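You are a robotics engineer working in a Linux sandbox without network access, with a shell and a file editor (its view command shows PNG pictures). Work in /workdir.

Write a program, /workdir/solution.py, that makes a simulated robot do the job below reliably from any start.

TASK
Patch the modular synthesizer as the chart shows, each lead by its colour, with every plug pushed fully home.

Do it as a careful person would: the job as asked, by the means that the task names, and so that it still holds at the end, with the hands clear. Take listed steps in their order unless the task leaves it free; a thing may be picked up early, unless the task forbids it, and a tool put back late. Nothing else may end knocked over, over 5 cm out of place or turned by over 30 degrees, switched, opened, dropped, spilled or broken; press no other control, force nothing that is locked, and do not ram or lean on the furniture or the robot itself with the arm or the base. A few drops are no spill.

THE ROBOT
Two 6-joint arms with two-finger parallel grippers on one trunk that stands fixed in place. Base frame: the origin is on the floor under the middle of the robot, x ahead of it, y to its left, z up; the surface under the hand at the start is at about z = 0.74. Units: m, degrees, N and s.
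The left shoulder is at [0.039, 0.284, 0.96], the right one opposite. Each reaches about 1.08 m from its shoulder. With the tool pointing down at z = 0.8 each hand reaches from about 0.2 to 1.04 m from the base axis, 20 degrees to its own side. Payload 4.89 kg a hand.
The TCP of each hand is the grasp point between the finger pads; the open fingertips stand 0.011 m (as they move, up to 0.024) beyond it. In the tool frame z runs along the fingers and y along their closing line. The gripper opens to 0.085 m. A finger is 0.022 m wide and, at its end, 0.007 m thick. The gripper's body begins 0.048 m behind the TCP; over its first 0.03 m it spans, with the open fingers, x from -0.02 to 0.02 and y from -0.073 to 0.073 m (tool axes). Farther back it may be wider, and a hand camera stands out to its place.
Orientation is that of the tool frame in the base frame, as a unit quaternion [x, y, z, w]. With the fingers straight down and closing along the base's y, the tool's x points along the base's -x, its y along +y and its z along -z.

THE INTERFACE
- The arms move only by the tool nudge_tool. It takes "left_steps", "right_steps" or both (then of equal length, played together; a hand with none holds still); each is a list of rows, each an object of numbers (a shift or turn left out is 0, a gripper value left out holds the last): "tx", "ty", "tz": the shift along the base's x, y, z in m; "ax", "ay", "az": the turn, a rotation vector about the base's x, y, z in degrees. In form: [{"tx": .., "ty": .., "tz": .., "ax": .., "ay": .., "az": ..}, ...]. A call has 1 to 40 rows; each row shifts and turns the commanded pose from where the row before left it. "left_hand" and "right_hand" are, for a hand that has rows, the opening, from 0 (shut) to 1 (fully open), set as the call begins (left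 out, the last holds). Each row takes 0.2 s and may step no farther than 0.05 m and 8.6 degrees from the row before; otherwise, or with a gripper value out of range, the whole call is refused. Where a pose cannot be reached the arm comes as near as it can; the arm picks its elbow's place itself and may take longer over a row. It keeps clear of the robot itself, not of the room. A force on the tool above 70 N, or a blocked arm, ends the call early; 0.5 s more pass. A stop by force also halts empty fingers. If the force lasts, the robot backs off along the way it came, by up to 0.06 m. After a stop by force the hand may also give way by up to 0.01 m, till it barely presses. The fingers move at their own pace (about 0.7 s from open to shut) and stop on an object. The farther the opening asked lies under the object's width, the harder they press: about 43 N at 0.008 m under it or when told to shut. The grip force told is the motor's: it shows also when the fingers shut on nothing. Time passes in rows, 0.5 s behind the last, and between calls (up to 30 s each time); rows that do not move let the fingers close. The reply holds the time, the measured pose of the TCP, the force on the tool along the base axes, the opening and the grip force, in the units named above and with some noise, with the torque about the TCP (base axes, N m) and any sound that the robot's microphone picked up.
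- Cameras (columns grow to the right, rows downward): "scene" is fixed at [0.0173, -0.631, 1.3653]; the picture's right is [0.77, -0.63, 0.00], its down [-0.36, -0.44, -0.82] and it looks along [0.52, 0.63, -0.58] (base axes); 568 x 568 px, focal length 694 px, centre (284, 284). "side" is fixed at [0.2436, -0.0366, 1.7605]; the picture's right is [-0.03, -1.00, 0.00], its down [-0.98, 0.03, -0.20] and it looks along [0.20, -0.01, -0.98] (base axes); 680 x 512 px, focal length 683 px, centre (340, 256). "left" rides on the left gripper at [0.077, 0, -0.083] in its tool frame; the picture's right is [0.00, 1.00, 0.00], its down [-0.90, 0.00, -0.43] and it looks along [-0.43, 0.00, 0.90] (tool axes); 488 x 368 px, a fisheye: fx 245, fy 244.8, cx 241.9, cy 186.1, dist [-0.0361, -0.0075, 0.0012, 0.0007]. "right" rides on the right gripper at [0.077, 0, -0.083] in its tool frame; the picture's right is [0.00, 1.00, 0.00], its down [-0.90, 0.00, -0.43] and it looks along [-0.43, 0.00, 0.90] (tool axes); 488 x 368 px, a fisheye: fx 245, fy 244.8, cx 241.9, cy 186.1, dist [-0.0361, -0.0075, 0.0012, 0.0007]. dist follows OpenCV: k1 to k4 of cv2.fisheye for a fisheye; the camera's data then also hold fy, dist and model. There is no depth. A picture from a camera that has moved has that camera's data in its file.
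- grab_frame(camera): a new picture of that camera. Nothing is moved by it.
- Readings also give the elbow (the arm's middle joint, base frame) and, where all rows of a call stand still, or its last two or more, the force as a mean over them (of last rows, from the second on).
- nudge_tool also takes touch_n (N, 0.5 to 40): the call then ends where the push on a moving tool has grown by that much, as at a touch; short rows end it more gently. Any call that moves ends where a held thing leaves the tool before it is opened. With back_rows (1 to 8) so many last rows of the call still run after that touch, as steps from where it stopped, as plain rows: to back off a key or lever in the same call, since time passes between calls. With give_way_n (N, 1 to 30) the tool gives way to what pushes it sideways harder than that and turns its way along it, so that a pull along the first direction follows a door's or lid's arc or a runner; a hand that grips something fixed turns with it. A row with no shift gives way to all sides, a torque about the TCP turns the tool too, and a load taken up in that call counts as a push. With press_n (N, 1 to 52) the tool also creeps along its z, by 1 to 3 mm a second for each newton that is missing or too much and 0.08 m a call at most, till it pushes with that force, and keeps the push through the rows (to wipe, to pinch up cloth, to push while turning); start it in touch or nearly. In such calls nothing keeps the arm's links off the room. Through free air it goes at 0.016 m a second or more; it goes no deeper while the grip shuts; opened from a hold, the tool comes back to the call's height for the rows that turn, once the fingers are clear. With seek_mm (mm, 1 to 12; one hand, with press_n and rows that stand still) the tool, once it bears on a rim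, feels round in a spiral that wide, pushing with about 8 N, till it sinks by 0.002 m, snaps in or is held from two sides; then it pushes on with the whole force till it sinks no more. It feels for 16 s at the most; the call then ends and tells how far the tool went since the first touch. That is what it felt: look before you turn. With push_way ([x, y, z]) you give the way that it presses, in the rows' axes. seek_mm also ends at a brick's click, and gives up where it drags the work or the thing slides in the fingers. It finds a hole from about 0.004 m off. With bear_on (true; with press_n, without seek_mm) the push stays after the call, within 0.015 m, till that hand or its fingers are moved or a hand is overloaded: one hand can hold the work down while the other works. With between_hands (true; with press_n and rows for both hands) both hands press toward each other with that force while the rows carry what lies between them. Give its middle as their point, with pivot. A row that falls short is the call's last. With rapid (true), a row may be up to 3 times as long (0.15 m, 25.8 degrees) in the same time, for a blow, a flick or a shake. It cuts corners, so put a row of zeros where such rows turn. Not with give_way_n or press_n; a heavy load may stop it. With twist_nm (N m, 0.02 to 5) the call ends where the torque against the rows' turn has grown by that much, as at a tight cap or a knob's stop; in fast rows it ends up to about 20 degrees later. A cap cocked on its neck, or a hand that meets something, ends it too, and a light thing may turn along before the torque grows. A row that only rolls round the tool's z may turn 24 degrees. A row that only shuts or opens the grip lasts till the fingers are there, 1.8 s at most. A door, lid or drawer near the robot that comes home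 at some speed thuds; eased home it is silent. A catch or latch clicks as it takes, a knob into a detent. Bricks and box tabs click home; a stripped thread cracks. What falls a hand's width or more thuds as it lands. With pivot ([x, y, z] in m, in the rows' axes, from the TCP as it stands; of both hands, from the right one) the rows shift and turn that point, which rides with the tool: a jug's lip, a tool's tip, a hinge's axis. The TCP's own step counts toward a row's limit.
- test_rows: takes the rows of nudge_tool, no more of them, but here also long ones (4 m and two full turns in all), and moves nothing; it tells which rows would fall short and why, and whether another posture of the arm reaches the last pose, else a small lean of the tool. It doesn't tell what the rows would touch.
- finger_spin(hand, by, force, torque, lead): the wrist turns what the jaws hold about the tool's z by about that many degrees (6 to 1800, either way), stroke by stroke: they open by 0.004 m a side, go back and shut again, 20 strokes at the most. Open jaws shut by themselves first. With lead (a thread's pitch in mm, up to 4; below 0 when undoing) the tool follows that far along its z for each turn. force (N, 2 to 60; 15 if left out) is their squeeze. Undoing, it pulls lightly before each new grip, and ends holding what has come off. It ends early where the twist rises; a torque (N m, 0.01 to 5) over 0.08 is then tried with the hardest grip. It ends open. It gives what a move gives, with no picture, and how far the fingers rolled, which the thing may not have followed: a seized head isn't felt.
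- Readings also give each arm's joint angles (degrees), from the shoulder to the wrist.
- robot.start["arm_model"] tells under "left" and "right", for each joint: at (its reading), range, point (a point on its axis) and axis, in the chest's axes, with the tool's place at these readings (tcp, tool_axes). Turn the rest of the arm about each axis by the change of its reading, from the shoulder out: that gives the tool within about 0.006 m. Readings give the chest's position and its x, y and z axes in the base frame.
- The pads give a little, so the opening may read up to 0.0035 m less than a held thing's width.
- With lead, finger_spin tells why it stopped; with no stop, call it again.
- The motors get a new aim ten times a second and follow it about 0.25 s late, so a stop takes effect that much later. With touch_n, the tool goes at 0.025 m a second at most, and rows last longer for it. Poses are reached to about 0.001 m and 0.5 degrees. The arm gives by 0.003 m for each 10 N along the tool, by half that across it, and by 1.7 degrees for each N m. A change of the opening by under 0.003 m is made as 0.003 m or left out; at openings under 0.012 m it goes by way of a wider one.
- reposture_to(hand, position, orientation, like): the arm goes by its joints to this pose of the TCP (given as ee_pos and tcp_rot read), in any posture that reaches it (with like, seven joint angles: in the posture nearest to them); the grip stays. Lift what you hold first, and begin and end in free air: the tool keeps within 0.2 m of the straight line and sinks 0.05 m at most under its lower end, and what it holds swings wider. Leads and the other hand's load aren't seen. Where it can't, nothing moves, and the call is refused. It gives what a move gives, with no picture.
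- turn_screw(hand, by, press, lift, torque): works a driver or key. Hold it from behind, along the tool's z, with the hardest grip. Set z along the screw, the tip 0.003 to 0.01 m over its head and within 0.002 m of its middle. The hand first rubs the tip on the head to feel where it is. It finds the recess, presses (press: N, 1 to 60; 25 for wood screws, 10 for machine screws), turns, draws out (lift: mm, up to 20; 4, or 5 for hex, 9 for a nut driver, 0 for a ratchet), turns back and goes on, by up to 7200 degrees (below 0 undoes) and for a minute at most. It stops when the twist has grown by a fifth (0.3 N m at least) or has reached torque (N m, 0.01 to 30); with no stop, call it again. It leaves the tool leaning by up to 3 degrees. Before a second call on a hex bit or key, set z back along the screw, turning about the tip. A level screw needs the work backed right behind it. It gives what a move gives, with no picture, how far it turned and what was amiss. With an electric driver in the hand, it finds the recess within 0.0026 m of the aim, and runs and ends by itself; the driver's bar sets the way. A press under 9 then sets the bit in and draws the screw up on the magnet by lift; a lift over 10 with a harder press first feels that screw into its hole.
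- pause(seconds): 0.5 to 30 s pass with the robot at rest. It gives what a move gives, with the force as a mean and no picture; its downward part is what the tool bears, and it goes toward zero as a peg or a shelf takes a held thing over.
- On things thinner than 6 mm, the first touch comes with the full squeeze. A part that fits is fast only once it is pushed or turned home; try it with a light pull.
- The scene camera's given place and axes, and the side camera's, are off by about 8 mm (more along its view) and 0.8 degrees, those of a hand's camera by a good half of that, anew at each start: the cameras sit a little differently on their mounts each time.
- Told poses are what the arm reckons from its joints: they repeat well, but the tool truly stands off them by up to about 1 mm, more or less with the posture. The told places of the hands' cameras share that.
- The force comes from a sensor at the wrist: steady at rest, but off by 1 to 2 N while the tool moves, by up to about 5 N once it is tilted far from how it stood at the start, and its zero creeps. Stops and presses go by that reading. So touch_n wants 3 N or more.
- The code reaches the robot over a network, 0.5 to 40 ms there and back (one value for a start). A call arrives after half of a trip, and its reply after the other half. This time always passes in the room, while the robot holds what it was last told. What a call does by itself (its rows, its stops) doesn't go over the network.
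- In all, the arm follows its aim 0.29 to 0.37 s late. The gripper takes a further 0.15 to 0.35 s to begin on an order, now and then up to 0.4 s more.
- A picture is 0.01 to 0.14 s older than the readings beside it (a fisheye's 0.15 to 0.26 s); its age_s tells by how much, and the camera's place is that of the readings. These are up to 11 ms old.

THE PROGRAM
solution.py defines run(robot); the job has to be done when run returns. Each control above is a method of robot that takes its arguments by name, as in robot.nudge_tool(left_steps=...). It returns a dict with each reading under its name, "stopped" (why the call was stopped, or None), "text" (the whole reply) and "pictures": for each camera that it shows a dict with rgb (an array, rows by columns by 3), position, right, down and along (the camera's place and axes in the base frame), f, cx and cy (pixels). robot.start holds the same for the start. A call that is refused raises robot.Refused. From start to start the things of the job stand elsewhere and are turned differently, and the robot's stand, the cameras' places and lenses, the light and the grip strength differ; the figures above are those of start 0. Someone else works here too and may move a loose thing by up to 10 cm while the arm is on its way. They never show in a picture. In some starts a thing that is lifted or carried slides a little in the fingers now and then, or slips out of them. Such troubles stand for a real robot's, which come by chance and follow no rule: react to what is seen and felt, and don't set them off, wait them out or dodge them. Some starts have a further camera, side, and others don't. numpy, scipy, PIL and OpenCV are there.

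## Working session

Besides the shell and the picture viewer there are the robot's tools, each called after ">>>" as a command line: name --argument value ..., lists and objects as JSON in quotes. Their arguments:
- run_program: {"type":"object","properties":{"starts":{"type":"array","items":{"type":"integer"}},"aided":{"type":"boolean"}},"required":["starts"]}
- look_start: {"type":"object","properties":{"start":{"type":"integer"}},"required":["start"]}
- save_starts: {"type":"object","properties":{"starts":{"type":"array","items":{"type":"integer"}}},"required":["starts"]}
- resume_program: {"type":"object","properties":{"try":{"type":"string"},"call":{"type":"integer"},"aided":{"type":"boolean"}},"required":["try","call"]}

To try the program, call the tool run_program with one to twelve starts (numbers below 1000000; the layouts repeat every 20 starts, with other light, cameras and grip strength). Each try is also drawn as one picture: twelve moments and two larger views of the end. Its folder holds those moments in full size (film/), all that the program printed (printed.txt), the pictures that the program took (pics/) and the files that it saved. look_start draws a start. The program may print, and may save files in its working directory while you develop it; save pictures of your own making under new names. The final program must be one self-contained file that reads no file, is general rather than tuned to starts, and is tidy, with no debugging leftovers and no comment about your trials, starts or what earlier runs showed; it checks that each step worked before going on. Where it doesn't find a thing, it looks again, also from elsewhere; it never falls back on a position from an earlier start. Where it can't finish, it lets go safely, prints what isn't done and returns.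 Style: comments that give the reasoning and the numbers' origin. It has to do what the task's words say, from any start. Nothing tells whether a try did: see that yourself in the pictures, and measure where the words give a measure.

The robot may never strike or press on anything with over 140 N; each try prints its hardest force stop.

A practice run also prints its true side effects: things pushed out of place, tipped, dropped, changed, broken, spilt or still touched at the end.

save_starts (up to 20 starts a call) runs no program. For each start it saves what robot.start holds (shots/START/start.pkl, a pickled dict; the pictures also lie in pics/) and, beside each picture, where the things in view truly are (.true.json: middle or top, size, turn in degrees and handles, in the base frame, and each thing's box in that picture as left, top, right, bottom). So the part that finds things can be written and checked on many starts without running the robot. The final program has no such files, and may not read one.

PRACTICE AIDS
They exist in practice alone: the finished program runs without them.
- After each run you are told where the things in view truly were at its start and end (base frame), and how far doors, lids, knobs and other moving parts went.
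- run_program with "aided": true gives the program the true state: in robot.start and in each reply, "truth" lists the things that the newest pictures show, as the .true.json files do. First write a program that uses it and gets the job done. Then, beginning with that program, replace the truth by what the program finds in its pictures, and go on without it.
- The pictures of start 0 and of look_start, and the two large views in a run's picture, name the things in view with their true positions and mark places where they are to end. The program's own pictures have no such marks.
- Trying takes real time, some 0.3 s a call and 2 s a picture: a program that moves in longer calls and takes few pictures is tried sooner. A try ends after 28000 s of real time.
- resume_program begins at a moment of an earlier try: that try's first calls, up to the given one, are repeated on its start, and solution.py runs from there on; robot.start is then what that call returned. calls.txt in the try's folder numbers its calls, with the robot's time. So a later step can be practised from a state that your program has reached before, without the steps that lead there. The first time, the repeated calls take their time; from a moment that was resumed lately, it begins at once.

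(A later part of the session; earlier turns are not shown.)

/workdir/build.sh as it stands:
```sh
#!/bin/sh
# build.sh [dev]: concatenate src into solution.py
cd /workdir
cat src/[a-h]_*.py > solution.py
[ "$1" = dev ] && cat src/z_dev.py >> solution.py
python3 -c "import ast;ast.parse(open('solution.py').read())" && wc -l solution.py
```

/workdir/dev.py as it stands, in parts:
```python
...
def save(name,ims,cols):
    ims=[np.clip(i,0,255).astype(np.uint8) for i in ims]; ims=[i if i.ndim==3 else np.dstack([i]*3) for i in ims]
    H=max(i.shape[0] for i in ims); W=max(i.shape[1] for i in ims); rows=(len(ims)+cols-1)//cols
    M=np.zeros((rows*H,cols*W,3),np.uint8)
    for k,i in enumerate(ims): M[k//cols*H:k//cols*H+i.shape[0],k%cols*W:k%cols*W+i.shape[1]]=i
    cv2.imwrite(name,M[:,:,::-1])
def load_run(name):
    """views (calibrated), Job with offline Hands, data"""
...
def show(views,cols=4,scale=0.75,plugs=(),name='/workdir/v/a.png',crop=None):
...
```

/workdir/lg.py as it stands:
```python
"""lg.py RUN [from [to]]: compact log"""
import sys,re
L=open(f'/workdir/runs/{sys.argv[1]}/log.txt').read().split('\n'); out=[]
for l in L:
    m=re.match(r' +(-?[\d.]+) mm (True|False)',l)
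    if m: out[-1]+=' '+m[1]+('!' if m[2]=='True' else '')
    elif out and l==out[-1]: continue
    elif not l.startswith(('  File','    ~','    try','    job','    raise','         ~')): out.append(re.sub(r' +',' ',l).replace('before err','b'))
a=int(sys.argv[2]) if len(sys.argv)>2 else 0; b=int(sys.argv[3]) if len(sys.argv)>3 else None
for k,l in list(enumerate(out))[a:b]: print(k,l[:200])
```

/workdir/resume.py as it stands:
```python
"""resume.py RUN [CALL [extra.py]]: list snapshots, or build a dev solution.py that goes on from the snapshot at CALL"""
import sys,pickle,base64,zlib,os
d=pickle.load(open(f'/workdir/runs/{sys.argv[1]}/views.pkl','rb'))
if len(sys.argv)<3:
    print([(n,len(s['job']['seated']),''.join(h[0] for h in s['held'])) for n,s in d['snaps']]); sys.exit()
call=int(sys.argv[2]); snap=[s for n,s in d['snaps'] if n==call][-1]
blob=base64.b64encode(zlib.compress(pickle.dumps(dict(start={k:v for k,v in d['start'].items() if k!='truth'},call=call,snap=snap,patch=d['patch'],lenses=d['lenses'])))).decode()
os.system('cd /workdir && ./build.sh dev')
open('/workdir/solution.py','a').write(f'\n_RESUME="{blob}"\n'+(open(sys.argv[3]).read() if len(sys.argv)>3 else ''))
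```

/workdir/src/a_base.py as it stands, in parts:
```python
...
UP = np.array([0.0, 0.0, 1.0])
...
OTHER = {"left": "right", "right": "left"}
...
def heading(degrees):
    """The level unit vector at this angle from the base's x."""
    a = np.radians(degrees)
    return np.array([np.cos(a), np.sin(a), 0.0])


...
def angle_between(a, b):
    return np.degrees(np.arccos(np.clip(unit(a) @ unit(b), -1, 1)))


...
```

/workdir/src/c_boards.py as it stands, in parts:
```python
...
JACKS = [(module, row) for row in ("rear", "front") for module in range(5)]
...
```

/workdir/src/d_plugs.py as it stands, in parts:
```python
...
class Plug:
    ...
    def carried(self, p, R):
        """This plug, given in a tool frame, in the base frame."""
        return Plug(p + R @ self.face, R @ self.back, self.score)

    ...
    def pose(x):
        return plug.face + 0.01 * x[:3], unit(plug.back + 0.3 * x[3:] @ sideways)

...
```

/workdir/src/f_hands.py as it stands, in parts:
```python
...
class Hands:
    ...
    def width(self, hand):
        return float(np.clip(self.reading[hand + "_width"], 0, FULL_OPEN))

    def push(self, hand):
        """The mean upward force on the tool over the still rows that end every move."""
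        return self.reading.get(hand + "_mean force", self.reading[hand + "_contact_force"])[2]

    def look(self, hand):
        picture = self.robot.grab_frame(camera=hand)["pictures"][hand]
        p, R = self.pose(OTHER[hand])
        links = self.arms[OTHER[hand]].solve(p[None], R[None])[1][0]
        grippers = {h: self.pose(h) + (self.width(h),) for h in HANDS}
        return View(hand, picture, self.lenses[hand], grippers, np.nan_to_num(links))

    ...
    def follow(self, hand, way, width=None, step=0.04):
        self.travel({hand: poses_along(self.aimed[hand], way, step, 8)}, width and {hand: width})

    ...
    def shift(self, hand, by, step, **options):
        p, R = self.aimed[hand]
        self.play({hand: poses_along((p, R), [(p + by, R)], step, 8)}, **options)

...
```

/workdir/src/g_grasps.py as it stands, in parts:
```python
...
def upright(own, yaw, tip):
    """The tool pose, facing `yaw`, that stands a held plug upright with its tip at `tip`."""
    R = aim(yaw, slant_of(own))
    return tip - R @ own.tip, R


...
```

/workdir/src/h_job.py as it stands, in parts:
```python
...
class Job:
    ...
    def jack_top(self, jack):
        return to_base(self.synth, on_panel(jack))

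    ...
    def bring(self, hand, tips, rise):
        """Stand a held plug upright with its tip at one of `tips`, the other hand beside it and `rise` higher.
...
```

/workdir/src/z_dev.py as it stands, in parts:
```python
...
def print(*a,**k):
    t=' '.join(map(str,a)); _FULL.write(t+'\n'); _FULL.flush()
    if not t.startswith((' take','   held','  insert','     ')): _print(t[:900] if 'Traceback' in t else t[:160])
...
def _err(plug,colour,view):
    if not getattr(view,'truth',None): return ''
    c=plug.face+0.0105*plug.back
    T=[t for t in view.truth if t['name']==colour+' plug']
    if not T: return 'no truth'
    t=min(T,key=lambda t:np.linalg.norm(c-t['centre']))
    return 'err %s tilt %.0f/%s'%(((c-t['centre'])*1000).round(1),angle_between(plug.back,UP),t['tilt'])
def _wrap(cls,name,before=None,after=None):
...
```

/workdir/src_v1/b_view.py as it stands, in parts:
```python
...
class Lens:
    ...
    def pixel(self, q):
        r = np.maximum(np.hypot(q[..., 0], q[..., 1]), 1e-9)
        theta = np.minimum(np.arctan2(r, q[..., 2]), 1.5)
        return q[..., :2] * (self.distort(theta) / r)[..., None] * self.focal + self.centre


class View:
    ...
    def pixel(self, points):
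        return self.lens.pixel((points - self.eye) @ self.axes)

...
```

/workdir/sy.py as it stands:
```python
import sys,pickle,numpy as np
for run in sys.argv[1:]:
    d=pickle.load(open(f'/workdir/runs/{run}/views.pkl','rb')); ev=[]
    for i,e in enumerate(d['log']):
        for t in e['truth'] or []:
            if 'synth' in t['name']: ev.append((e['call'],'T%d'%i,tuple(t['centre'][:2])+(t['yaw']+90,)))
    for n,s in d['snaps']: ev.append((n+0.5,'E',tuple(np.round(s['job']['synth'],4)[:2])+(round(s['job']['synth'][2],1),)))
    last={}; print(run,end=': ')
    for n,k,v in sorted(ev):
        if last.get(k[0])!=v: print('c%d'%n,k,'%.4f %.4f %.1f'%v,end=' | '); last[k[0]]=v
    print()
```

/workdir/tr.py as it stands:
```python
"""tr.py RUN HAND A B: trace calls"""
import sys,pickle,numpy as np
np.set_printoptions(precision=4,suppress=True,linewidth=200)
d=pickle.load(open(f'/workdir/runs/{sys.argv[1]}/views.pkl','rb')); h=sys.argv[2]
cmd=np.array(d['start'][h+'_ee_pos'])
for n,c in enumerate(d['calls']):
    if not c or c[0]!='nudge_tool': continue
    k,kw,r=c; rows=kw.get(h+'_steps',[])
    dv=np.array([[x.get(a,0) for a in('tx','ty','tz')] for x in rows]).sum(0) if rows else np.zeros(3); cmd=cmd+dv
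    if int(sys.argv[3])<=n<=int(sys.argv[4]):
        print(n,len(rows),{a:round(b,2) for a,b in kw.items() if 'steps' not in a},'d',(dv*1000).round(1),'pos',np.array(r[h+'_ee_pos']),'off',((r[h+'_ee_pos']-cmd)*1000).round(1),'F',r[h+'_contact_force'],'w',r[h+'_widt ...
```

View /workdir/start0/pics/000_scene.png

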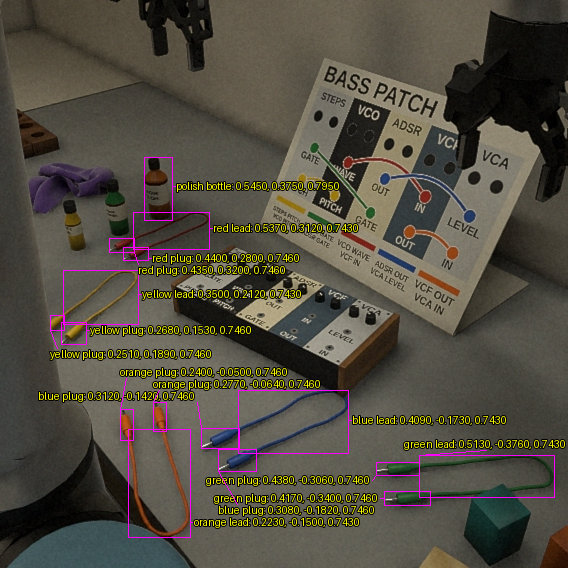

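```bash
cd /workdir; python3 lay.py; for s in 1 2; do echo == $s; python3 lg.py 022_start$s | cut -c1-170 | head -60; done; head -20 runs/022_start1/calls.txt | cut -c1-200; wc -l runs/022_start1/calls.txt; tail -3 runs/022_start1/printed.txt
```

```text
0 [ 0.499 -0.028 13.   ] est ['blue under 52mm']
1 [0.486 0.07  8.   ] est []
2 [ 0.54  -0.087 21.   ] est ['bluexgreen']
3 [ 0.45  0.03 -2.  ] est ['blue under 77mm']
4 [0.559 0.006 4.   ]  ['yellow under 55mm', 'blue under 71mm']
5 [ 0.457  0.029 -6.   ] est []
6 [ 0.559  0.054 -1.   ] est ['yellow under 15mm', 'blue under 167mm', 'bluexgreen']
7 [ 0.576 -0.034  5.   ] est ['orange under 65mm', 'redxyellow', 'bluexgreen']
8 [ 0.59   0.044 -1.   ] est ['yellow under 21mm', 'blue under 12mm']
9 [ 0.594  0.068 -5.   ] est ['greenxorange', 'bluexorange', 'bluexgreen']
10 [ 0.54  -0.108 -2.   ] est ['orange under 71mm', 'blue under 65mm', 'redxyellow', 'bluexorange']
11 [0.582 0.12  2.   ] est ['blue under 18mm', 'redxyellow', 'bluexorange']
12 [ 0.542 -0.06   1.   ] est ['redxyellow', 'bluexorange']
13 [0.516 0.112 7.   ] est []
14 [ 0.596 -0.024  2.   ] est ['blue under 68mm']
15 [ 0.645  0.13  -1.   ] est []
16 [0.532 0.02  3.   ] est ['yellow under 6mm', 'bluexgreen']
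17 [ 0.474  0.009 -4.   ] est ['yellow under 201mm', 'bluexorange']
18 [ 0.447  0.07  -9.   ] est ['orange under 52mm', 'yellow under 77mm']
19 [ 0.469  0.016 -2.   ] est ['yellow under 15mm']
== 1
0  take c87 v27 red left [0.413 0.383 0.746] 0.99 err [-0.4 0.3 0. ] tilt 90/90 cost -0.90 slant 45 skew 0
1 red lead: saw no red plug hanging
2  take c134 v35 red right [ 0.381 -0.022 0.937] 0.98 err [ 0. 0.6 -0.1] tilt 4/4 cost -1.26 slant 45 skew 0
3  held v36 [ 7.1 -0.3 33.5] slant 46.0 score 0.99 err [-1.1 0.5 0.6] tilt 1/1 | b [-0.2 0.6 0.6] tilt 0/1
4  insert c143 left (1, 'rear') 17.5!
5  held v38 [10.6 -0.5 28.8] slant 48.0 score 0.86 err [-0.6 -0.4 1.2] tilt 3/2 | b [-0.5 0.2 0.3] tilt 0/2
6  insert c168 right (3, 'rear') 13.2!
7  take c217 v49 blue right [ 0.334 -0.163 0.746] 0.99 err [ 0.6 -0.7 0. ] tilt 90/90 cost -0.73 slant 45 skew 10
8  take c241 v53 blue left [ 0.411 -0.01 0.951] 0.86 err [ 0.8 -0.8 1.3] tilt 9/3 cost -1.26 slant 45 skew 0
9  held v54 [13.1 0.1 28. ] slant 52.0 score 0.83 err [-0.3 0.5 0.1] tilt 7/6 | b [ 1.5 -0.1 0.6] tilt 0/6
10  insert c250 left (2, 'rear') 13.4!
11  held v56 [ 6.9 0.3 35. ] slant 45.0 score 0.80 err [-0.1 -1. 0.6] tilt 0/4 | b [-0.1 -1.4 1.5] tilt 0/4
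12  insert c273 right (4, 'rear') -0.6 -0.8 -0.6 -0.6 -0.4 -0.4 -0.6 -0.4 -0.2 -0.1 0.1 0.3 0.3 0.5 0.3 0.7 0.9 1.5 2.2
13 blue lead: the blue plug did not go into its jack
14  held v58 [ 9.9 -0.1 28.4] slant 66.1 score 0.80 err [ 0.2 -0. 0.6] tilt 21/20 | b [ 2.7 1.6 -0.8] tilt 0/20
15  [call 383 ['heard: pop']]
16  take c401 v62 blue right [ 0.347 -0.016 0.965] 0.98 err [-0.5 0.4 0.1] tilt 33/33 cost -1.26 slant 45 skew 0
17  held v63 [11.4 0.3 30.5] slant 46.0 score 0.77 err [-0.6 0.1 1. ] tilt 1/1 | b [-0.7 -0.2 1.9] tilt 0/1
18  insert c410 left (2, 'rear') 13.0!
19  held v65 [11.1 -0.5 29.5] slant 47.0 score 0.74 err [-0.1 -0.2 0.3] tilt 2/2 | b [0. 0.4 0.3] tilt 0/2
20  insert c433 right (4, 'rear') 14.8!
21  take c482 v76 green right [ 0.256 -0.15 0.746] 0.99 err [0.9 0.2 0. ] tilt 90/90 cost -0.90 slant 45 skew 0
22  take c506 v80 green left [0.392 0.018 0.94 ] 0.87 err [ 0.1 -0.3 1.2] tilt 6/3 cost -1.26 slant 45 skew 0
23  held v81 [13.6 -0.5 28.8] slant 51.0 score 0.74 err [-0.7 0. 0.7] tilt 6/6 | b [1.3 0.1 2. ] tilt 0/6
24  insert c515 left (0, 'rear') 13.4!
25 green lead: no room for both hands over the panel
26 Traceback Traceback (most recent call last):
27 <run_path>.Trouble: gave up on the green lead
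28 
29 seated 5 pecks 25 takes 7
30 calls 534 tests 113 views 83 cpu 45 t 756.2
31 
== 2
0  take c87 v27 red left [0.316 0.118 0.746] 0.99 err [0.1 0.6 0. ] tilt 90/90 cost -0.90 slant 45 skew 0
1  take c107 v30 red right [0.425 0.012 0.94 ] 0.97 err [ 2.4 0.6 -0.5] tilt 6/4 cost -1.26 slant 45 skew 0
2  held v31 [ 6.9 0.2 32. ] slant 47.0 score 0.96 err [-2.1 -0.4 1.9] tilt 2/1 | b [-0.5 -0.6 0.6] tilt 0/1
3  insert c116 left (1, 'rear') 17.0!
4  held v33 [13.4 -0.3 26.3] slant 50.0 score 0.82 err [-0.5 0.2 0.4] tilt 5/4 | b [ 2.1 2.8 -0.2] tilt 0/4
5  insert c141 right (3, 'rear') 13.5!
6  take c189 v44 blue right [ 0.469 -0.294 0.746] 0.99 err [-0.6 -0.2 0. ] tilt 90/90 cost -0.73 slant 45 skew 10
7  take c213 v48 blue left [ 0.425 -0.001 0.949] 0.88 err [ 0.3 -1. 0.2] tilt 8/4 cost -1.26 slant 45 skew 0
8  held v49 [12.6 0.4 28.3] slant 49.0 score 0.69 err [-0.8 -0.1 0.3] tilt 4/5 | b [ 1.2 -0.5 0.5] tilt 0/5
9  insert c222 left (2, 'rear') 0.0 8.3
10 blue lead: the blue plug did not go into its jack
11  held v51 [12.4 -0. 27.9] slant 51.0 score 0.70 err [-1.3 0.2 1.2] tilt 4/4 | b [-0.6 0.4 0.9] tilt 0/4
12  insert c247 left (2, 'rear') 13.1!
13  held v53 [ 7.9 0.2 35.3] slant 47.0 score 0.88 err [-1. -0.3 0.4] tilt 2/1 | b [-0.9 -0.4 2.2] tilt 0/1
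14  insert c271 right (4, 'rear') 13.3!
15  take c319 v64 green right [ 0.339 -0.384 0.746] 0.99 err [-0.1 0.9 0. ] tilt 90/90 cost -0.90 slant 45 skew 0
16  take c339 v67 green left [0.419 0.011 0.94 ] 0.84 err [ 0.3 -1.3 -0.4] tilt 10/3 cost -1.26 slant 45 skew 0
17  held v68 [10.4 0.7 27.5] slant 36.0 score 0.60 err [-2. 0.6 1.4] tilt 9/6 | b [ 1.2 -0.1 -0.4] tilt 0/6
18  insert c348 left (0, 'rear') -0.4 1.0 -0.2 -0.2 0.0 0.1 -0.2 4.6 0.1 0.1 0.3 0.5 0.3 0.4 0.5 0.4 0.5 0.3 0.2
19 green lead: the green plug did not go into its jack
20  held v70 [10.7 0.7 27. ] slant 35.5 score 0.66 err [-3. 0. 2.2] tilt 5/16 | b [-0.7 -0.3 1.1] tilt 0/16
21  insert c456 left (0, 'rear') 0.1 -0.2 -0.2 0.1 0.1 0.2 0.2 2.0 -0.1 0.2 0.2 0.3 0.1 0.1 0.2 0.3 0.2 0.2 -0.0
22 green lead: the green plug did not go into its jack
23  held v72 [10.9 0.1 26.7] slant 37.0 score 0.67 err [-2.7 0.1 2.2] tilt 1/19 | b [-1.6 0.5 1.4] tilt 0/19
24  insert c560 left (0, 'rear') -0.2 -0.5 -0.4 -0.1 0.0 0.1 0.0 1.6 -0.3 0.2 0.2 0.1 0.2 0.2 0.1 0.4 0.1 -0.0 -0.2
25 green lead: the green plug did not go into its jack
26  held v74 [13.2 0.7 24.5] slant 59.5 score 0.68 err [-1.8 0.7 1.4] tilt 22/21 | b [-2.1 0.3 1.5] tilt 0/21
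27  take c682 v78 green left [0.412 0.01 0.937] 0.82 err [-0.3 -0.8 0.5] tilt 9/4 cost -1.26 slant 45 skew 0
28  held v79 [11.1 0.6 27. ] slant 37.0 score 0.61 err [-3.4 0.2 2.2] tilt 8/6 | b [ 0.5 -0.4 0.5] tilt 0/6
29  insert c691 left (0, 'rear') -0.9 5.3
30 green lead: the green plug did not go into its jack
31  held v81 [10.9 0.7 27.8] slant 35.0 score 0.63 err [-3.2 0.4 1.4] tilt 6/7 | b [-1.6 0. 0.9] tilt 0/7
32  insert c714 left (0, 'rear') -1.3 2.3 -1.1 -1.2 -1.0 -0.9 -1.1 -1.0 -0.4 -1.0 -0.9 -0.8 -0.8 -0.6 -0.8 -0.8 -1.1 -1.0 -1.1
33 green lead: the green plug did not go into its jack
34  held v83 [12.9 0.5 26.9] slant 50.0 score 0.68 err [-1.9 -0. 1.3] tilt 12/11 | b [-1.7 -0. 1.8] tilt 0/11
35  insert c802 left (0, 'rear') 0.7 -0.7 -0.4 13.3!
36  held v85 [ 6.6 -0.7 32.3] slant 47.0 score 0.73 err [-0.9 -0.8 0.8] tilt 2/1 | b [-0.4 0.5 -0.4] tilt 0/1
37  insert c838 right (2, 'front') 17.0!
38  take c888 v96 orange right [ 0.35 -0.055 0.746] 0.99 err [-0.3 -0.5 0. ] tilt 90/90 cost -0.90 slant 45 skew 0
39  take c908 v99 orange left [0.427 0.001 0.942] 0.98 err [ 0. -0.5 0.9] tilt 4/4 cost -1.26 slant 45 skew 0
40  held v100 [13.4 0.4 29.5] slant 45.0 score 0.84 err [-0.5 0.3 0.6] tilt 0/1 | b [ 1.8 -0.1 2.2] tilt 0/1
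41  insert c917 left (3, 'front') 0.1 13.0!
42  held v102 [ 6.9 -0.7 33.3] slant 46.0 score 1.02 err [-0.7 -1.1 1. ] tilt 1/1 | b [-0.5 -0. 0.6] tilt 0/1
43  insert c946 right (4, 'front') 17.5!
44  take c996 v113 yellow left [0.419 0.145 0.746] 0.99 err [-0.2 0.4 0. ] tilt 90/90 cost -0.90 slant 45 skew 0
45  take c1016 v116 yellow right [ 0.415 -0.02 0.943] 0.98 err [ 1.4 0.4 -1.1] tilt 1/4 cost -1.26 slant 45 skew 0
46  held v117 [ 7.1 0.4 32.5] slant 47.0 score 0.98 err [-1.7 -0.3 0.7] tilt 2/0 | b [-0.3 -0.7 0. ] tilt 0/0
47  insert c1025 left (0, 'front') 17.2!
48  held v119 [12.1 -0. 27.5] slant 51.0 score 0.93 err [-0. -0.4 0.3] tilt 6/6 | b [ 1.3 0.7 -0.4] tilt 0/6
49  insert c1051 right (1, 'front') 14.0!
50 seated 10 pecks 94 takes 11
51 calls 1088 tests 168 views 127 cpu 61 t 1585.7
52 
1 0.1 s test_rows
2 3.5 s nudge_tool
3 3.6 s test_rows
4 7.0 s nudge_tool
5 7.0 s grab_frame
6 7.0 s grab_frame
7 7.1 s test_rows
8 10.5 s nudge_tool
9 10.5 s test_rows
10 13.9 s nudge_tool
11 13.9 s grab_frame
12 14.0 s grab_frame
13 14.0 s test_rows
14 16.0 s nudge_tool
15 16.1 s test_rows
16 18.1 s nudge_tool
17 18.1 s grab_frame
18 18.1 s grab_frame
19 22.9 s test_rows
20 25.3 s nudge_tool
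534 runs/022_start1/calls.txt

seated 5 pecks 25 takes 7
calls 534 tests 113 views 83 cpu 45 t 756.2
```

View /workdir/v/a.png

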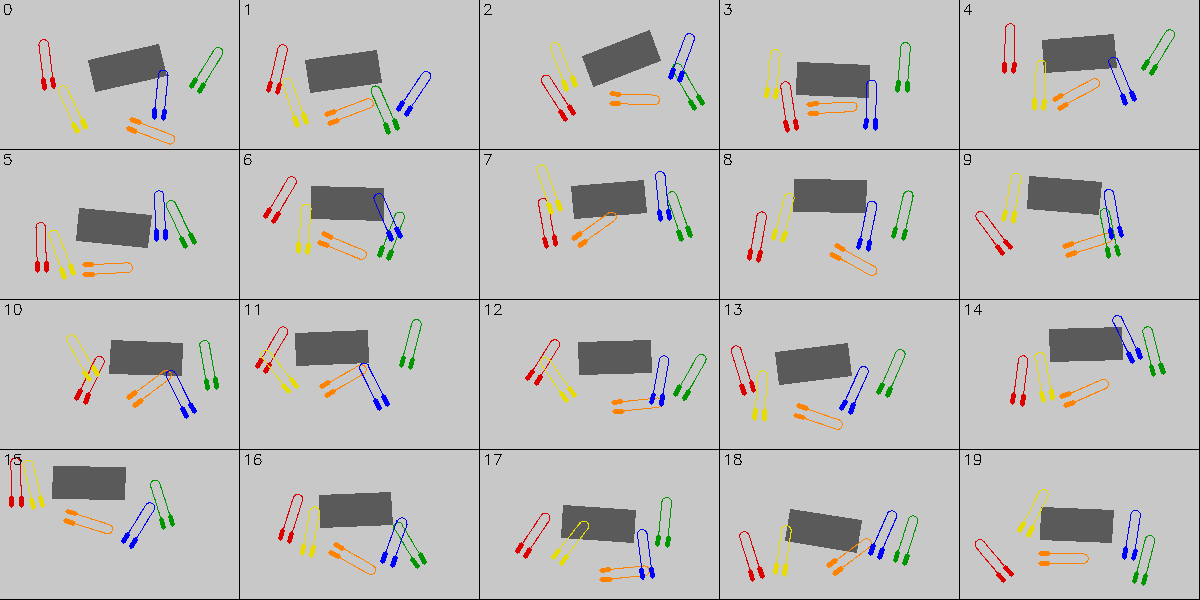

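```bash
cd /workdir; cat > t8.py <<'EOF'
exec(open('dev.py').read())
ims=[]
for run,ks in (('022_start2',(68,69,31,32)),('022_start1',(56,57,81,82))):
    vs,job=load_run(run)
    for k in ks:
        v=vs[k]; h=vs[ks[ks.index(k)//2*2]].hand
        q=v.held[h].carried(*v.grippers[h][:2])
        im=np.clip(v.rgb*125,0,255).astype(np.uint8); c=np.round(v.pixel(q.face))
        n=101
        im=cv2.resize(cv2.getRectSubPix(im,(n,n),tuple(map(float,c))),None,fx=3,fy=3,interpolation=cv2.INTER_CUBIC)
        ims.append(im)
        print(k,v.hand,np.linalg.norm(v.eye-q.face).round(3),angle_between(q.face-v.eye,q.back).round(), ((v.eye-v.grippers[h][0])@v.grippers[h][1]).round(3))
save('v/a.png',ims,4)
vs,job=load_run('022_start2'); show([vs[68],vs[69]],2,1.0,name='v/b.png')
EOF
python3 t8.py
```

```text
68 left 0.13 103.0 [ 0.079  0.001 -0.08 ]
69 right 0.221 97.0 [ 0.026 -0.214 -0.023]
31 left 0.135 103.0 [ 0.078  0.    -0.08 ]
32 right 0.222 97.0 [ 0.027 -0.213 -0.025]
56 right 0.133 104.0 [ 0.076  0.01  -0.079]
57 left 0.224 96.0 [ 0.03   0.216 -0.02 ]
81 left 0.132 105.0 [ 0.077  0.002 -0.083]
82 right 0.212 96.0 [ 0.032 -0.204 -0.022]
```

View /workdir/v/a.png

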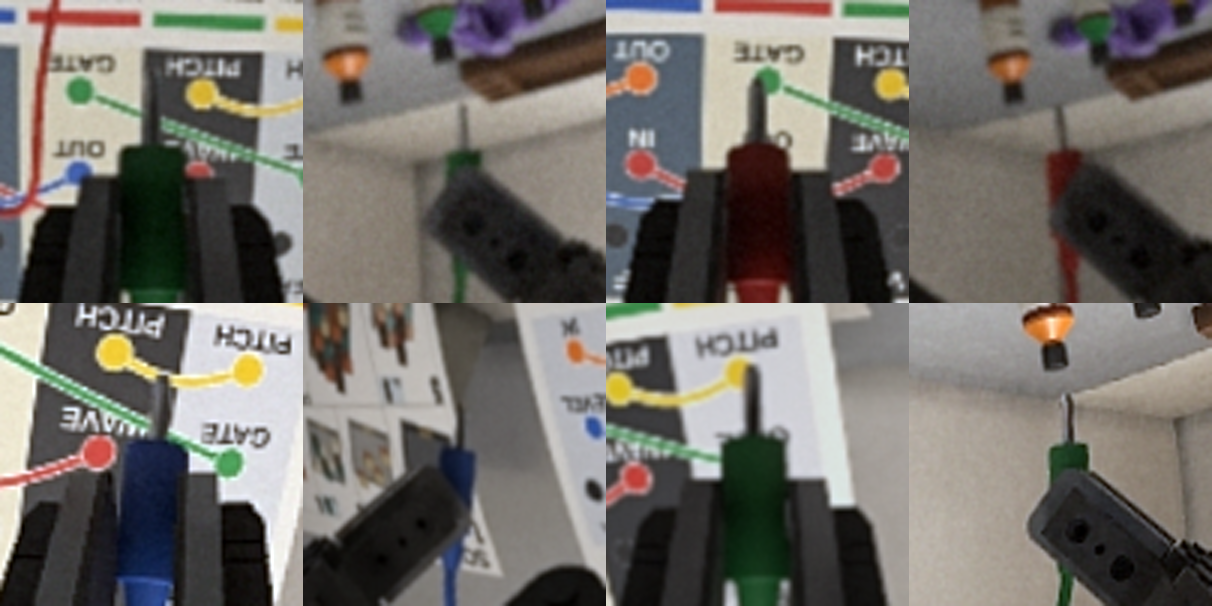

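View /workdir/v/b.png

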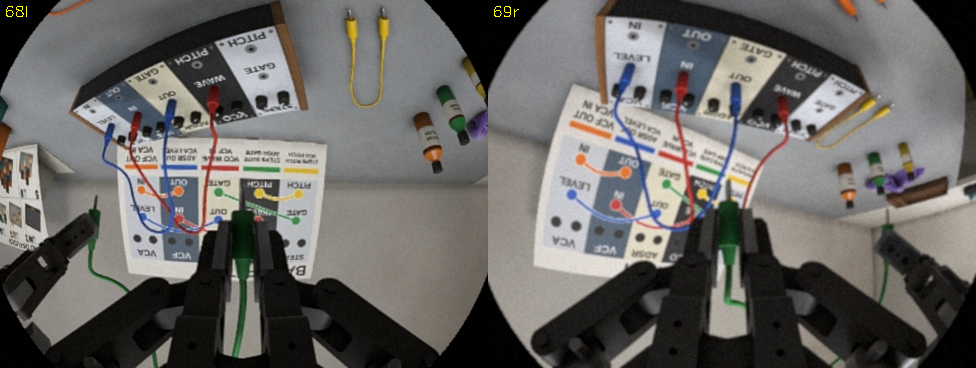

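```bash
cd /workdir; python3 resume.py 022_start1; python3 sy.py 022_start1 022_start2; python3 tr.py 022_start1 right 268 292 | cut -c1-170
cat > x1.py <<'EOF'
def _truth(s,hand,colour,tag):
    v=s.hands.look(hand); q=s.hands.held[hand].carried(*s.hands.pose(hand))
    print(tag,_err(q,colour,v),[ (t['centre'],t['yaw']) for t in v.truth if 'synth' in t['name']], s.hands.push(hand))
    s.hands.look(OTHER[hand])
_n=[0]
def _after(r,s,hand,jack,rest):
    _truth(s,hand,'blue','peck'); _n[0]+=1
    if _n[0]>=3: raise KeyError
_wrap(Job,'press',before=lambda s,hand,jack,rest:_truth(s,hand,'blue','pre'),after=_after)
_wrap(Job,'bring',after=lambda r,s,hand,*a:_truth(s,hand,'blue','bring %s'%r))
EOF
```

```text
[(58, 0, ''), (93, 0, 'l'), (122, 0, 'l'), (139, 0, 'lr'), (164, 1, 'r'), (188, 2, ''), (223, 2, 'r'), (246, 2, 'rl'), (269, 3, 'r'), (374, 3, 'r'), (378, 3, 'r'), (383, 2, 'rl'), (406, 2, 'lr'), (429, 3, 'r'), (453, 4, ''), (488, 4, 'r'), (511, 4, 'rl'), (534, 5, 'r'), (534, 5, 'r'), (534, 5, 'r'), (534, 5, 'r'), (534, 5, 'r'), (534, 5, 'r'), (534, 5, 'r'), (534, 5, 'r'), (534, 5, 'r')]
022_start1: c17 T4 0.4780 0.0790 7.0 | c58 E 0.4770 0.0784 7.0 | c93 E 0.4770 0.0786 7.1 | c164 E 0.4767 0.0785 7.1 | c188 E 0.4768 0.0785 7.1 | c223 E 0.4769 0.0785 7.1 | c269 E 0.4766 0.0787 7.1 | c378 E 0.4765 0.0787 7.1 | c429 E 0.4765 0.0786 7.1 | c453 E 0.4766 0.0785 7.1 | c488 E 0.4769 0.0788 7.1 | c534 E 0.4769 0.0785 7.1 | 
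022_start2: c17 T4 0.5390 -0.0880 20.0 | c58 E 0.5376 -0.0884 20.3 | c93 E 0.5374 -0.0884 20.3 | c137 E 0.5372 -0.0885 20.3 | c160 E 0.5372 -0.0885 20.2 | c195 E 0.5375 -0.0887 20.3 | c243 E 0.5373 -0.0887 20.3 | c267 E 0.5373 -0.0888 20.3 | c290 E 0.5371 -0.0886 20.3 | c325 E 0.5375 -0.0886 20.3 | c452 E 0.5372 -0.0885 20.3 | c556 E 0.5373 -0.0885 20.3 | c660 E 0.5374 -0.0887 20.3 | c664 E 0.5374 -0.0888 20.3 | c710 E 0.5373 -0.0886 20.4 | c798 E 0.5377 -0.0885 20.2 | c834 E 0.5376 -0.0886 20.1 | c859 E 0.5377 -0.0883 20.2 | c894 E 0.5378 -0.0883 20.2 | c942 E 0.5371 -0.0886 20.2 | c967 E 0.5376 -0.0886 20.1 | c1002 E 0.5377 -0.0886 20.0 | c1047 E 0.5373 -0.0887 20.1 | 
268 0 {'left_hand': 0.35} d [0. 0. 0.] pos [ 0.477  -0.0678  0.9538] off [ 0.  -0.1  0.2] F [1.2, 0.3, 0.7] w 0.012  
269 0 {} d [0. 0. 0.] pos [ 0.477  -0.0677  0.9538] off [ 0.  -0.   0.2] F [1.0, 0.4, 0.8] w 0.012  
271 6 {} d [-68.1  18.3  21.1] pos [ 0.4094 -0.0494  0.9748] off [ 0.5 -0.   0.1] F [2.3, 0.2, 0.1] w 0.012  
275 5 {} d [ 59.5   7.2 -49.5] pos [ 0.4684 -0.0425  0.9251] off [ 0.  -0.3 -0.1] F [2.0, 0.3, 0.4] w 0.012  
277 5 {} d [  0.   0. -70.] pos [ 0.4689 -0.0421  0.8554] off [0.5 0.1 0.2] F [1.5, 0.5, 0.8] w 0.012  
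278 5 {} d [  0.   0. -16.] pos [ 0.4685 -0.0422  0.8393] off [ 0.1 -0.   0.1] F [1.5, 0.3, 0.6] w 0.012  
279 6 {} d [ 0.  0. -7.] pos [ 0.4683 -0.0423  0.8356] off [-0.1 -0.1  3.4] F [0.7, 0.1, 7.6] w 0.012  
280 5 {} d [ 0.  0. -2.] pos [ 0.4682 -0.0422  0.8355] off [-0.2 -0.   5.3] F [0.7, 0.1, 11.8] w 0.012  
281 5 {} d [0.  0.  4.3] pos [ 0.4684 -0.0424  0.8352] off [ 0.  -0.2  0.7] F [2.0, -0.7, 2.5] w 0.012  
282 4 {} d [0.  0.  4.7] pos [ 0.4686 -0.0425  0.8392] off [ 0.2 -0.3  0. ] F [2.2, 0.6, 0.1] w 0.012  
283 3 {} d [3. 0. 0.] pos [ 0.4711 -0.0422  0.8391] off [-0.3 -0.  -0.1] F [1.5, 0.9, 0.0] w 0.012  
284 6 {} d [ 0.  0. -7.] pos [ 0.4714 -0.0426  0.8358] off [ 0.  -0.4  3.6] F [0.5, 0.4, 8.3] w 0.012  
285 5 {} d [ 0.  0. -2.] pos [ 0.4714 -0.0424  0.8357] off [ 0.  -0.2  5.5] F [0.5, 0.3, 12.3] w 0.012  
286 5 {} d [0.  0.  4.7] pos [ 0.4717 -0.0422  0.8359] off [ 0.3 -0.   1. ] F [1.6, 1.2, 3.8] w 0.012  
287 4 {} d [0.  0.  4.3] pos [ 0.4716 -0.0421  0.8388] off [ 0.2  0.1 -0.4] F [1.6, 0.4, 0.3] w 0.012  
288 3 {} d [-1.5  2.6  0. ] pos [ 0.4699 -0.0393  0.8396] off [0.  0.3 0.4] F [1.6, 0.0, 0.3] w 0.012  
289 6 {} d [ 0.  0. -7.] pos [ 0.47   -0.0393  0.8357] off [0.1 0.3 3.5] F [1.4, -0.2, 8.3] w 0.012  
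290 5 {} d [ 0.  0. -2.] pos [ 0.4701 -0.0391  0.8355] off [0.2 0.5 5.3] F [1.5, 0.2, 12.1] w 0.012  
291 5 {} d [0.  0.  4.7] pos [ 0.47   -0.0395  0.8357] off [0.1 0.1 0.8] F [2.2, 1.4, 3.5] w 0.012  
292 4 {} d [0.  0.  4.3] pos [ 0.4697 -0.0394  0.839 ] off [-0.2  0.2 -0.2] F [1.4, 0.2, 0.0] w 0.012  
```

```bash
cd /workdir; python3 resume.py 022_start1 269 x1.py; sed -n 267,272p runs/022_start1/calls.txt
```

```text
1467 solution.py
267 366.3 s nudge_tool
268 368.5 s nudge_tool
269 370.6 s nudge_tool
270 370.6 s test_rows
271 372.4 s nudge_tool
272 372.4 s grab_frame
```

>>> resume_program --try "022_start1" --call 269 --aided true

```text
start 1: the program ran to its end; ended at 399 s after 40 calls; force stops 0; side effects: ms blue lead a is still touched; picture: runs/023_start1/film.png
truly, at the start (base frame, m): yellow lead middle [0.378, 0.285, 0.743]; yellow plug middle [0.278, 0.27, 0.746], turned -70.0 degrees; yellow plug middle [0.291, 0.233, 0.746], turned -70.0 degrees; green lead middle [0.348, -0.086, 0.743]; green plug middle [0.249, -0.109, 0.746], turned -66.0 degrees; green plug middle [0.265, -0.146, 0.746], turned -66.0 degrees; red lead middle [0.517, 0.339, 0.743]; red plug middle [0.424, 0.38, 0.746], turned -103.0 degrees; red plug middle [0.415, 0.341, 0.746], turned -103.0 degrees; blue lead middle [0.413, -0.241, 0.743]; blue plug middle [0.342, -0.168, 0.746], turned -124.0 degrees; blue plug middle [0.32, -0.201, 0.746], turned -124.0 degrees; orange lead middle [0.331, 0.023, 0.743]; orange plug middle [0.313, 0.123, 0.746], turned -159.0 degrees; orange plug middle [0.276, 0.109, 0.746], turned -159.0 degrees; polish bottle middle [0.545, 0.475, 0.795], turned -75.0 degrees
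truly, at the end (base frame, m): yellow lead middle [0.378, 0.285, 0.743]; yellow plug middle [0.278, 0.27, 0.746], turned -70.0 degrees; yellow plug middle [0.291, 0.233, 0.746], turned -70.0 degrees; green lead middle [0.348, -0.086, 0.743]; green plug middle [0.249, -0.109, 0.746], turned -66.0 degrees; green plug middle [0.265, -0.146, 0.746], turned -66.0 degrees; red lead middle [0.523, 0.088, 0.824]; red plug middle [0.466, 0.134, 0.802], turned -101.0 degrees; red plug middle [0.479, 0.022, 0.803], turned 4.0 degrees; blue lead middle [0.518, 0.038, 0.886]; blue plug middle [0.488, -0.03, 0.816], turned -65.0 degrees; blue plug middle [0.473, 0.078, 0.802], turned 101.0 degrees; orange lead middle [0.331, 0.023, 0.743]; orange plug middle [0.313, 0.123, 0.746], turned -159.0 degrees; orange plug middle [0.276, 0.109, 0.746], turned -159.0 degrees; modular synthesizer middle [0.478, 0.079, 0.772], turned -83.0 degrees
bring 27.13096953231628 err [-0.3 -1.2  1.5] tilt 0/4 [([0.478, 0.079, 0.772], -83.0)] 0.36
bring 27.109997986689365 err [-0.2 -0.6  1.3] tilt 0/4 [([0.478, 0.079, 0.772], -83.0)] 0.84
bring 27.109997986689365 err [-0.2 -0.4  0.8] tilt 0/4 [([0.478, 0.079, 0.772], -83.0)] 0.63
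pre err [-0.1 -1.2  0.9] tilt 0/4 [([0.478, 0.079, 0.772], -83.0)] 7.9
peck err [ 0.  -1.   0.9] tilt 0/4 [([0.478, 0.079, 0.772], -83.0)] 3.79
pre err [ 0.1 -1.2  1.1] tilt 0/3 [([0.478, 0.079, 0.772], -83.0)] 8.49
peck err [ 0.3 -0.8  1.1] tilt 0/3 [([0.478, 0.079, 0.772], -83.0)] 4.29
pre err [-0.4 -1.1  1.1] tilt 0/3 [([0.478, 0.079, 0.772], -83.0)] 8.33
peck err [-0.  -0.6  1.1] tilt 0/4 [([0.478, 0.079, 0.772], -83.0)] 4.01
Traceback ution.py", line 1423, in g
    r=f(*a,**k)
  File "solution.py", line 1299, in insert
    depth, snapped = self.press(hand, jack, rest)
                     ~~~~~~~~~~^^^^^^^^^^^^^^^^^^
  File "solution.py", line 1424, in g
    if after: after(r,*a,**k)
              ~~~~~^^^^^^^^^^
  File "solution.py", line 1477, in _after
    if _n[0]>=3: raise KeyError
                 ^^^^^^^^^^^^^^
KeyError

seated 3 pecks 3 takes 0
calls 309 tests 3 views 20 cpu 1 t 398.9
```

```bash
cd /workdir; cat > t8.py <<'EOF'
exec(open('dev.py').read())
vs,job=load_run('023_start1')
top=job.jack_top((4,'rear')); print(top)
for k in range(2,20,2):
    v=vs[k]; print(k,[ {a:t[a] for a in t if a not in('name','box','size')} for t in v.truth if t['name']=='blue plug' and t['centre'][1]<0])
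show([vs[k] for k in (6,7,8,9,12,13,16,17)],4,2.5,crop=(top,121))
vs,job=load_run('022_start1')
for t in vs[81].truth+vs[82].truth:
    if 'blue plug' in t['name'] or 'red plug' in t['name']: print(t)
print([job.jack_top(j) for j in JACKS[:5]])
EOF
python3 t8.py
```

```text
[ 0.4859 -0.0332  0.792 ]
2 [{'centre': [0.427, -0.039, 0.955], 'yaw': -64.0, 'tilt': 4, 'foot_top_z': [0.93, 0.98]}]
4 [{'centre': [0.486, -0.032, 0.905], 'yaw': -64.0, 'tilt': 4, 'foot_top_z': [0.88, 0.93]}]
6 [{'centre': [0.486, -0.033, 0.836], 'yaw': -64.0, 'tilt': 4, 'foot_top_z': [0.811, 0.861]}]
8 [{'centre': [0.486, -0.032, 0.816], 'yaw': -64.0, 'tilt': 4, 'foot_top_z': [0.791, 0.841]}]
10 [{'centre': [0.486, -0.032, 0.816], 'yaw': -65.0, 'tilt': 4, 'foot_top_z': [0.791, 0.841]}]
12 [{'centre': [0.489, -0.032, 0.816], 'yaw': -65.0, 'tilt': 3, 'foot_top_z': [0.791, 0.841]}]
14 [{'centre': [0.489, -0.032, 0.816], 'yaw': -65.0, 'tilt': 3, 'foot_top_z': [0.791, 0.841]}]
16 [{'centre': [0.488, -0.03, 0.816], 'yaw': -65.0, 'tilt': 3, 'foot_top_z': [0.791, 0.841]}]
18 [{'centre': [0.488, -0.03, 0.816], 'yaw': -65.0, 'tilt': 4, 'foot_top_z': [0.791, 0.841]}]
{'name': 'red plug', 'centre': [0.466, 0.134, 0.803], 'size': [0.012, 0.012, 0.049], 'yaw': -100.0, 'tilt': 0, 'foot_top_z': [0.778, 0.827]}
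{'name': 'red plug', 'centre': [0.479, 0.022, 0.803], 'size': [0.012, 0.012, 0.049], 'yaw': 3.0, 'tilt': 0, 'foot_top_z': [0.778, 0.827]}
{'name': 'blue plug', 'centre': [0.486, -0.033, 0.803], 'size': [0.012, 0.012, 0.049], 'yaw': 48.0, 'tilt': 0, 'foot_top_z': [0.778, 0.827]}
{'name': 'blue plug', 'centre': [0.473, 0.078, 0.803], 'size': [0.012, 0.012, 0.049], 'yaw': 86.0, 'tilt': 0, 'foot_top_z': [0.778, 0.827]}
{'name': 'red plug', 'centre': [0.466, 0.134, 0.803], 'size': [0.012, 0.012, 0.049], 'yaw': -100.0, 'tilt': 0, 'foot_top_z': [0.778, 0.827]}
{'name': 'red plug', 'centre': [0.479, 0.022, 0.803], 'size': [0.012, 0.012, 0.049], 'yaw': 3.0, 'tilt': 0, 'foot_top_z': [0.778, 0.827]}
{'name': 'blue plug', 'centre': [0.486, -0.033, 0.803], 'size': [0.012, 0.012, 0.049], 'yaw': 48.0, 'tilt': 0, 'foot_top_z': [0.778, 0.827]}
{'name': 'blue plug', 'centre': [0.473, 0.078, 0.803], 'size': [0.012, 0.012, 0.049], 'yaw': 86.0, 'tilt': 0, 'foot_top_z': [0.778, 0.827]}
[array([0.4585, 0.1891, 0.792 ]), array([0.4655, 0.1335, 0.792 ]), array([0.4725, 0.0779, 0.792 ]), array([0.4794, 0.0224, 0.792 ]), array([ 0.4864, -0.0332,  0.792 ])]
```

View /workdir/v/a.png

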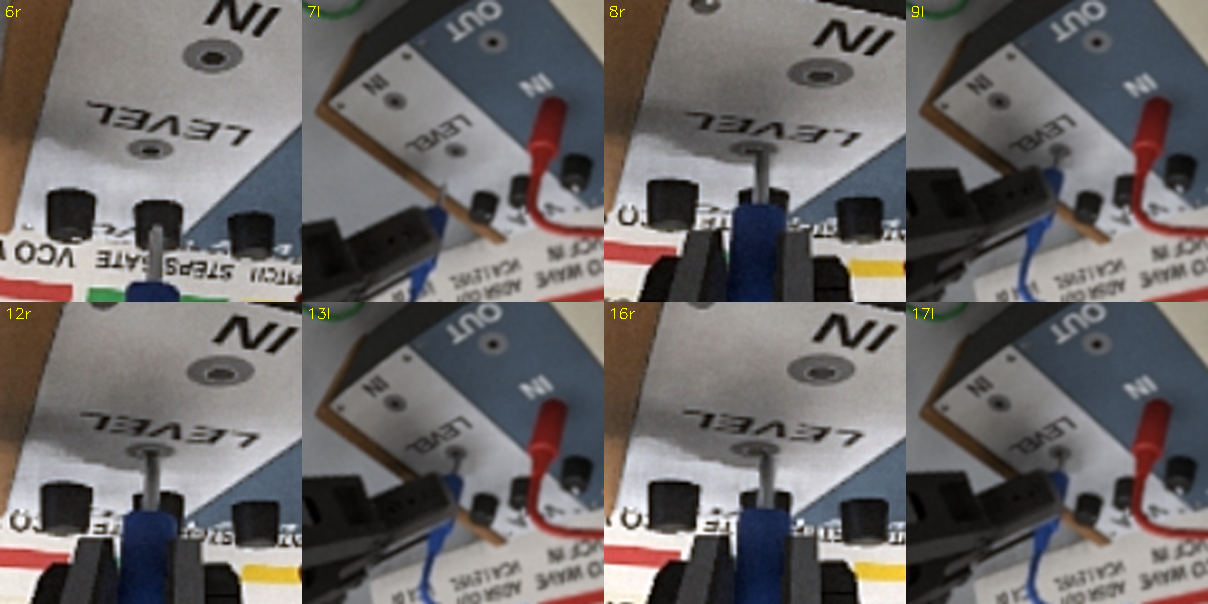

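```bash
cd /workdir; cat > x1.py <<'EOF'
def _truth(s,hand,colour,tag):
    v=s.hands.look(hand); q=s.hands.held[hand].carried(*s.hands.pose(hand))
    print(tag,_err(q,colour,v),(1000*(q.tip-s.jack_top((4,'rear')))).round(1), s.hands.push(hand))
    s.hands.look(OTHER[hand])
_n=[0]
def _after(r,s,hand,jack,rest):
    _truth(s,hand,'blue','peck'); _n[0]+=1
    if _n[0]>=8: raise KeyError
_wrap(Job,'press',after=_after)
EOF
python3 resume.py 022_start1 269 x1.py
```

```text
1467 solution.py
```

>>> resume_program --try "022_start1" --call 269 --aided true

```text
start 1: the program ran to its end; ended at 520 s after 111 calls; force stops 0; side effects: ms green lead b is still touched; picture: runs/024_start1/film.png
truly, at the start (base frame, m): yellow lead middle [0.378, 0.285, 0.743]; yellow plug middle [0.278, 0.27, 0.746], turned -70.0 degrees; yellow plug middle [0.291, 0.233, 0.746], turned -70.0 degrees; green lead middle [0.348, -0.086, 0.743]; green plug middle [0.249, -0.109, 0.746], turned -66.0 degrees; green plug middle [0.265, -0.146, 0.746], turned -66.0 degrees; red lead middle [0.517, 0.339, 0.743]; red plug middle [0.424, 0.38, 0.746], turned -103.0 degrees; red plug middle [0.415, 0.341, 0.746], turned -103.0 degrees; blue lead middle [0.413, -0.241, 0.743]; blue plug middle [0.342, -0.168, 0.746], turned -124.0 degrees; blue plug middle [0.32, -0.201, 0.746], turned -124.0 degrees; orange lead middle [0.331, 0.023, 0.743]; orange plug middle [0.313, 0.123, 0.746], turned -159.0 degrees; orange plug middle [0.276, 0.109, 0.746], turned -159.0 degrees; polish bottle middle [0.545, 0.475, 0.795], turned -75.0 degrees
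truly, at the end (base frame, m): yellow lead middle [0.378, 0.285, 0.743]; yellow plug middle [0.278, 0.27, 0.746], turned -70.0 degrees; yellow plug middle [0.291, 0.233, 0.746], turned -70.0 degrees; green lead middle [0.514, 0.117, 0.904]; green plug middle [0.459, 0.189, 0.803], turned 177.0 degrees; green plug middle [0.482, 0.052, 0.934], turned -63.0 degrees; red lead middle [0.523, 0.088, 0.824]; red plug middle [0.466, 0.134, 0.802], turned -101.0 degrees; red plug middle [0.479, 0.022, 0.803], turned 4.0 degrees; blue lead middle [0.512, 0.032, 0.884]; blue plug middle [0.486, -0.033, 0.802], turned -65.0 degrees; blue plug middle [0.473, 0.078, 0.802], turned 101.0 degrees; orange lead middle [0.331, 0.023, 0.743]; orange plug middle [0.276, 0.109, 0.746], turned -159.0 degrees; modular synthesizer middle [0.478, 0.079, 0.772], turned -83.0 degrees; oil bottle middle [0.38, 0.47, 0.783], turned -75.0 degrees
peck err [ 0.1  0.1 -4.2] tilt 0/0 [  0.3   0.3 -18.7] 4.98
peck err [-14.6 111.5   0.9] tilt 0/0 [-28.3 222.5 -13.6] 1.89
green lead: no room for both hands over the panel
green lead: no room for both hands over the panel
green lead: no room for both hands over the panel
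green lead: no room for both hands over the panel
green lead: no room for both hands over the panel
green lead: no room for both hands over the panel
green lead: no room for both hands over the panel
green lead: no room for both hands over the panel
green lead: no room for both hands over the panel
Traceback Traceback (most recent call last):
  File "solution.py", line 1449, in run
    try: _run(spy)
         ~~~~^^^^^
  File "solution.py", line 1373, in run
    job.patch(colour, jacks)
    ~~~~~~~~~^^^^^^^^^^^^^^^
  File "solution.py", line 1349, in patch
    raise Trouble(f"gave up on the {colour} lead")
<run_path>.Trouble: gave up on the green lead

seated 5 pecks 2 takes 2
calls 380 tests 24 views 22 cpu 8 t 520.1
```

```bash
cd /workdir; cat > t8.py <<'EOF'
exec(open('dev.py').read())
vs,job=load_run('024_start1')
top=job.jack_top((4,'rear')); print(top)
show([vs[k] for k in list(range(2,18,2))+list(range(3,18,2))],8,4,crop=(top,41))
EOF
python3 t8.py
```

```text
[ 0.4865 -0.033   0.792 ]
```

View /workdir/v/a.png

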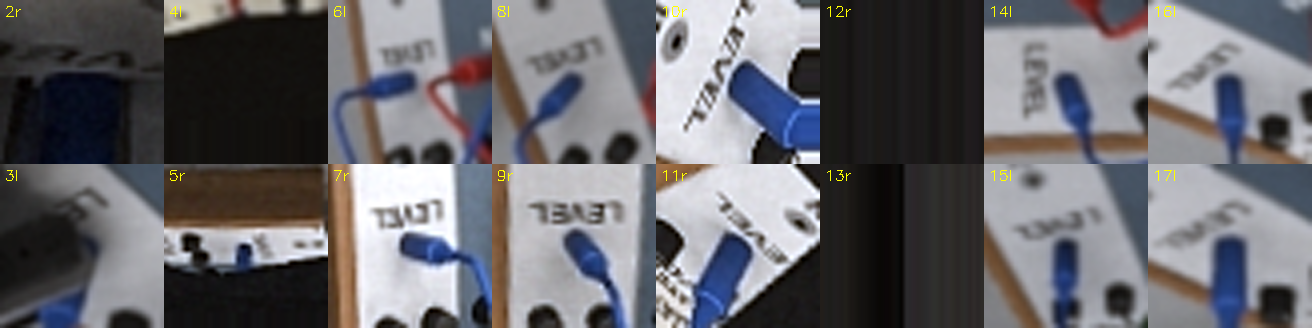

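```bash
cd /workdir; cat > x1.py <<'EOF'
def _insert(self, hand, colour, jack):
    hands = self.hands
    own, top = hands.held[hand], self.jack_top(jack)
    self.bring(hand, [top + 0.09 * UP], 0.03)
    yaw = self.bring(hand, [top + 0.02 * UP], 0.10)
    for offset in [0.003 * heading(a) for a in range(0, 360, 60)]+[np.zeros(3)]+[0.0015 * heading(a) for a in range(0, 360, 60)]:
        above = upright(own, yaw, top + offset + 0.004 * UP)
        hands.follow(hand, [above], step=0.008)
        rest = hands.push(hand)
        hands.shift(hand, -0.007 * UP, 0.002)
        f1=np.array(hands.reading[hand+'_mean force']); d1=top[2]-own.carried(*hands.pose(hand)).tip[2]
        hands.shift(hand, -0.002 * UP, 0.001)
        v=hands.look(hand); q=own.carried(*hands.pose(hand))
        print((offset*1000).round(1),'%.1f'%(d1*1000),f1.round(1),_err(q,colour,v),(1000*(q.tip-top)).round(1), hands.reading[hand+'_mean force'],hands.width(hand))
        hands.look(OTHER[hand])
        hands.follow(hand, [above], step=0.004)
    raise KeyError
Job.insert=_insert
EOF
python3 resume.py 022_start1 269 x1.py
```

```text
1467 solution.py
```

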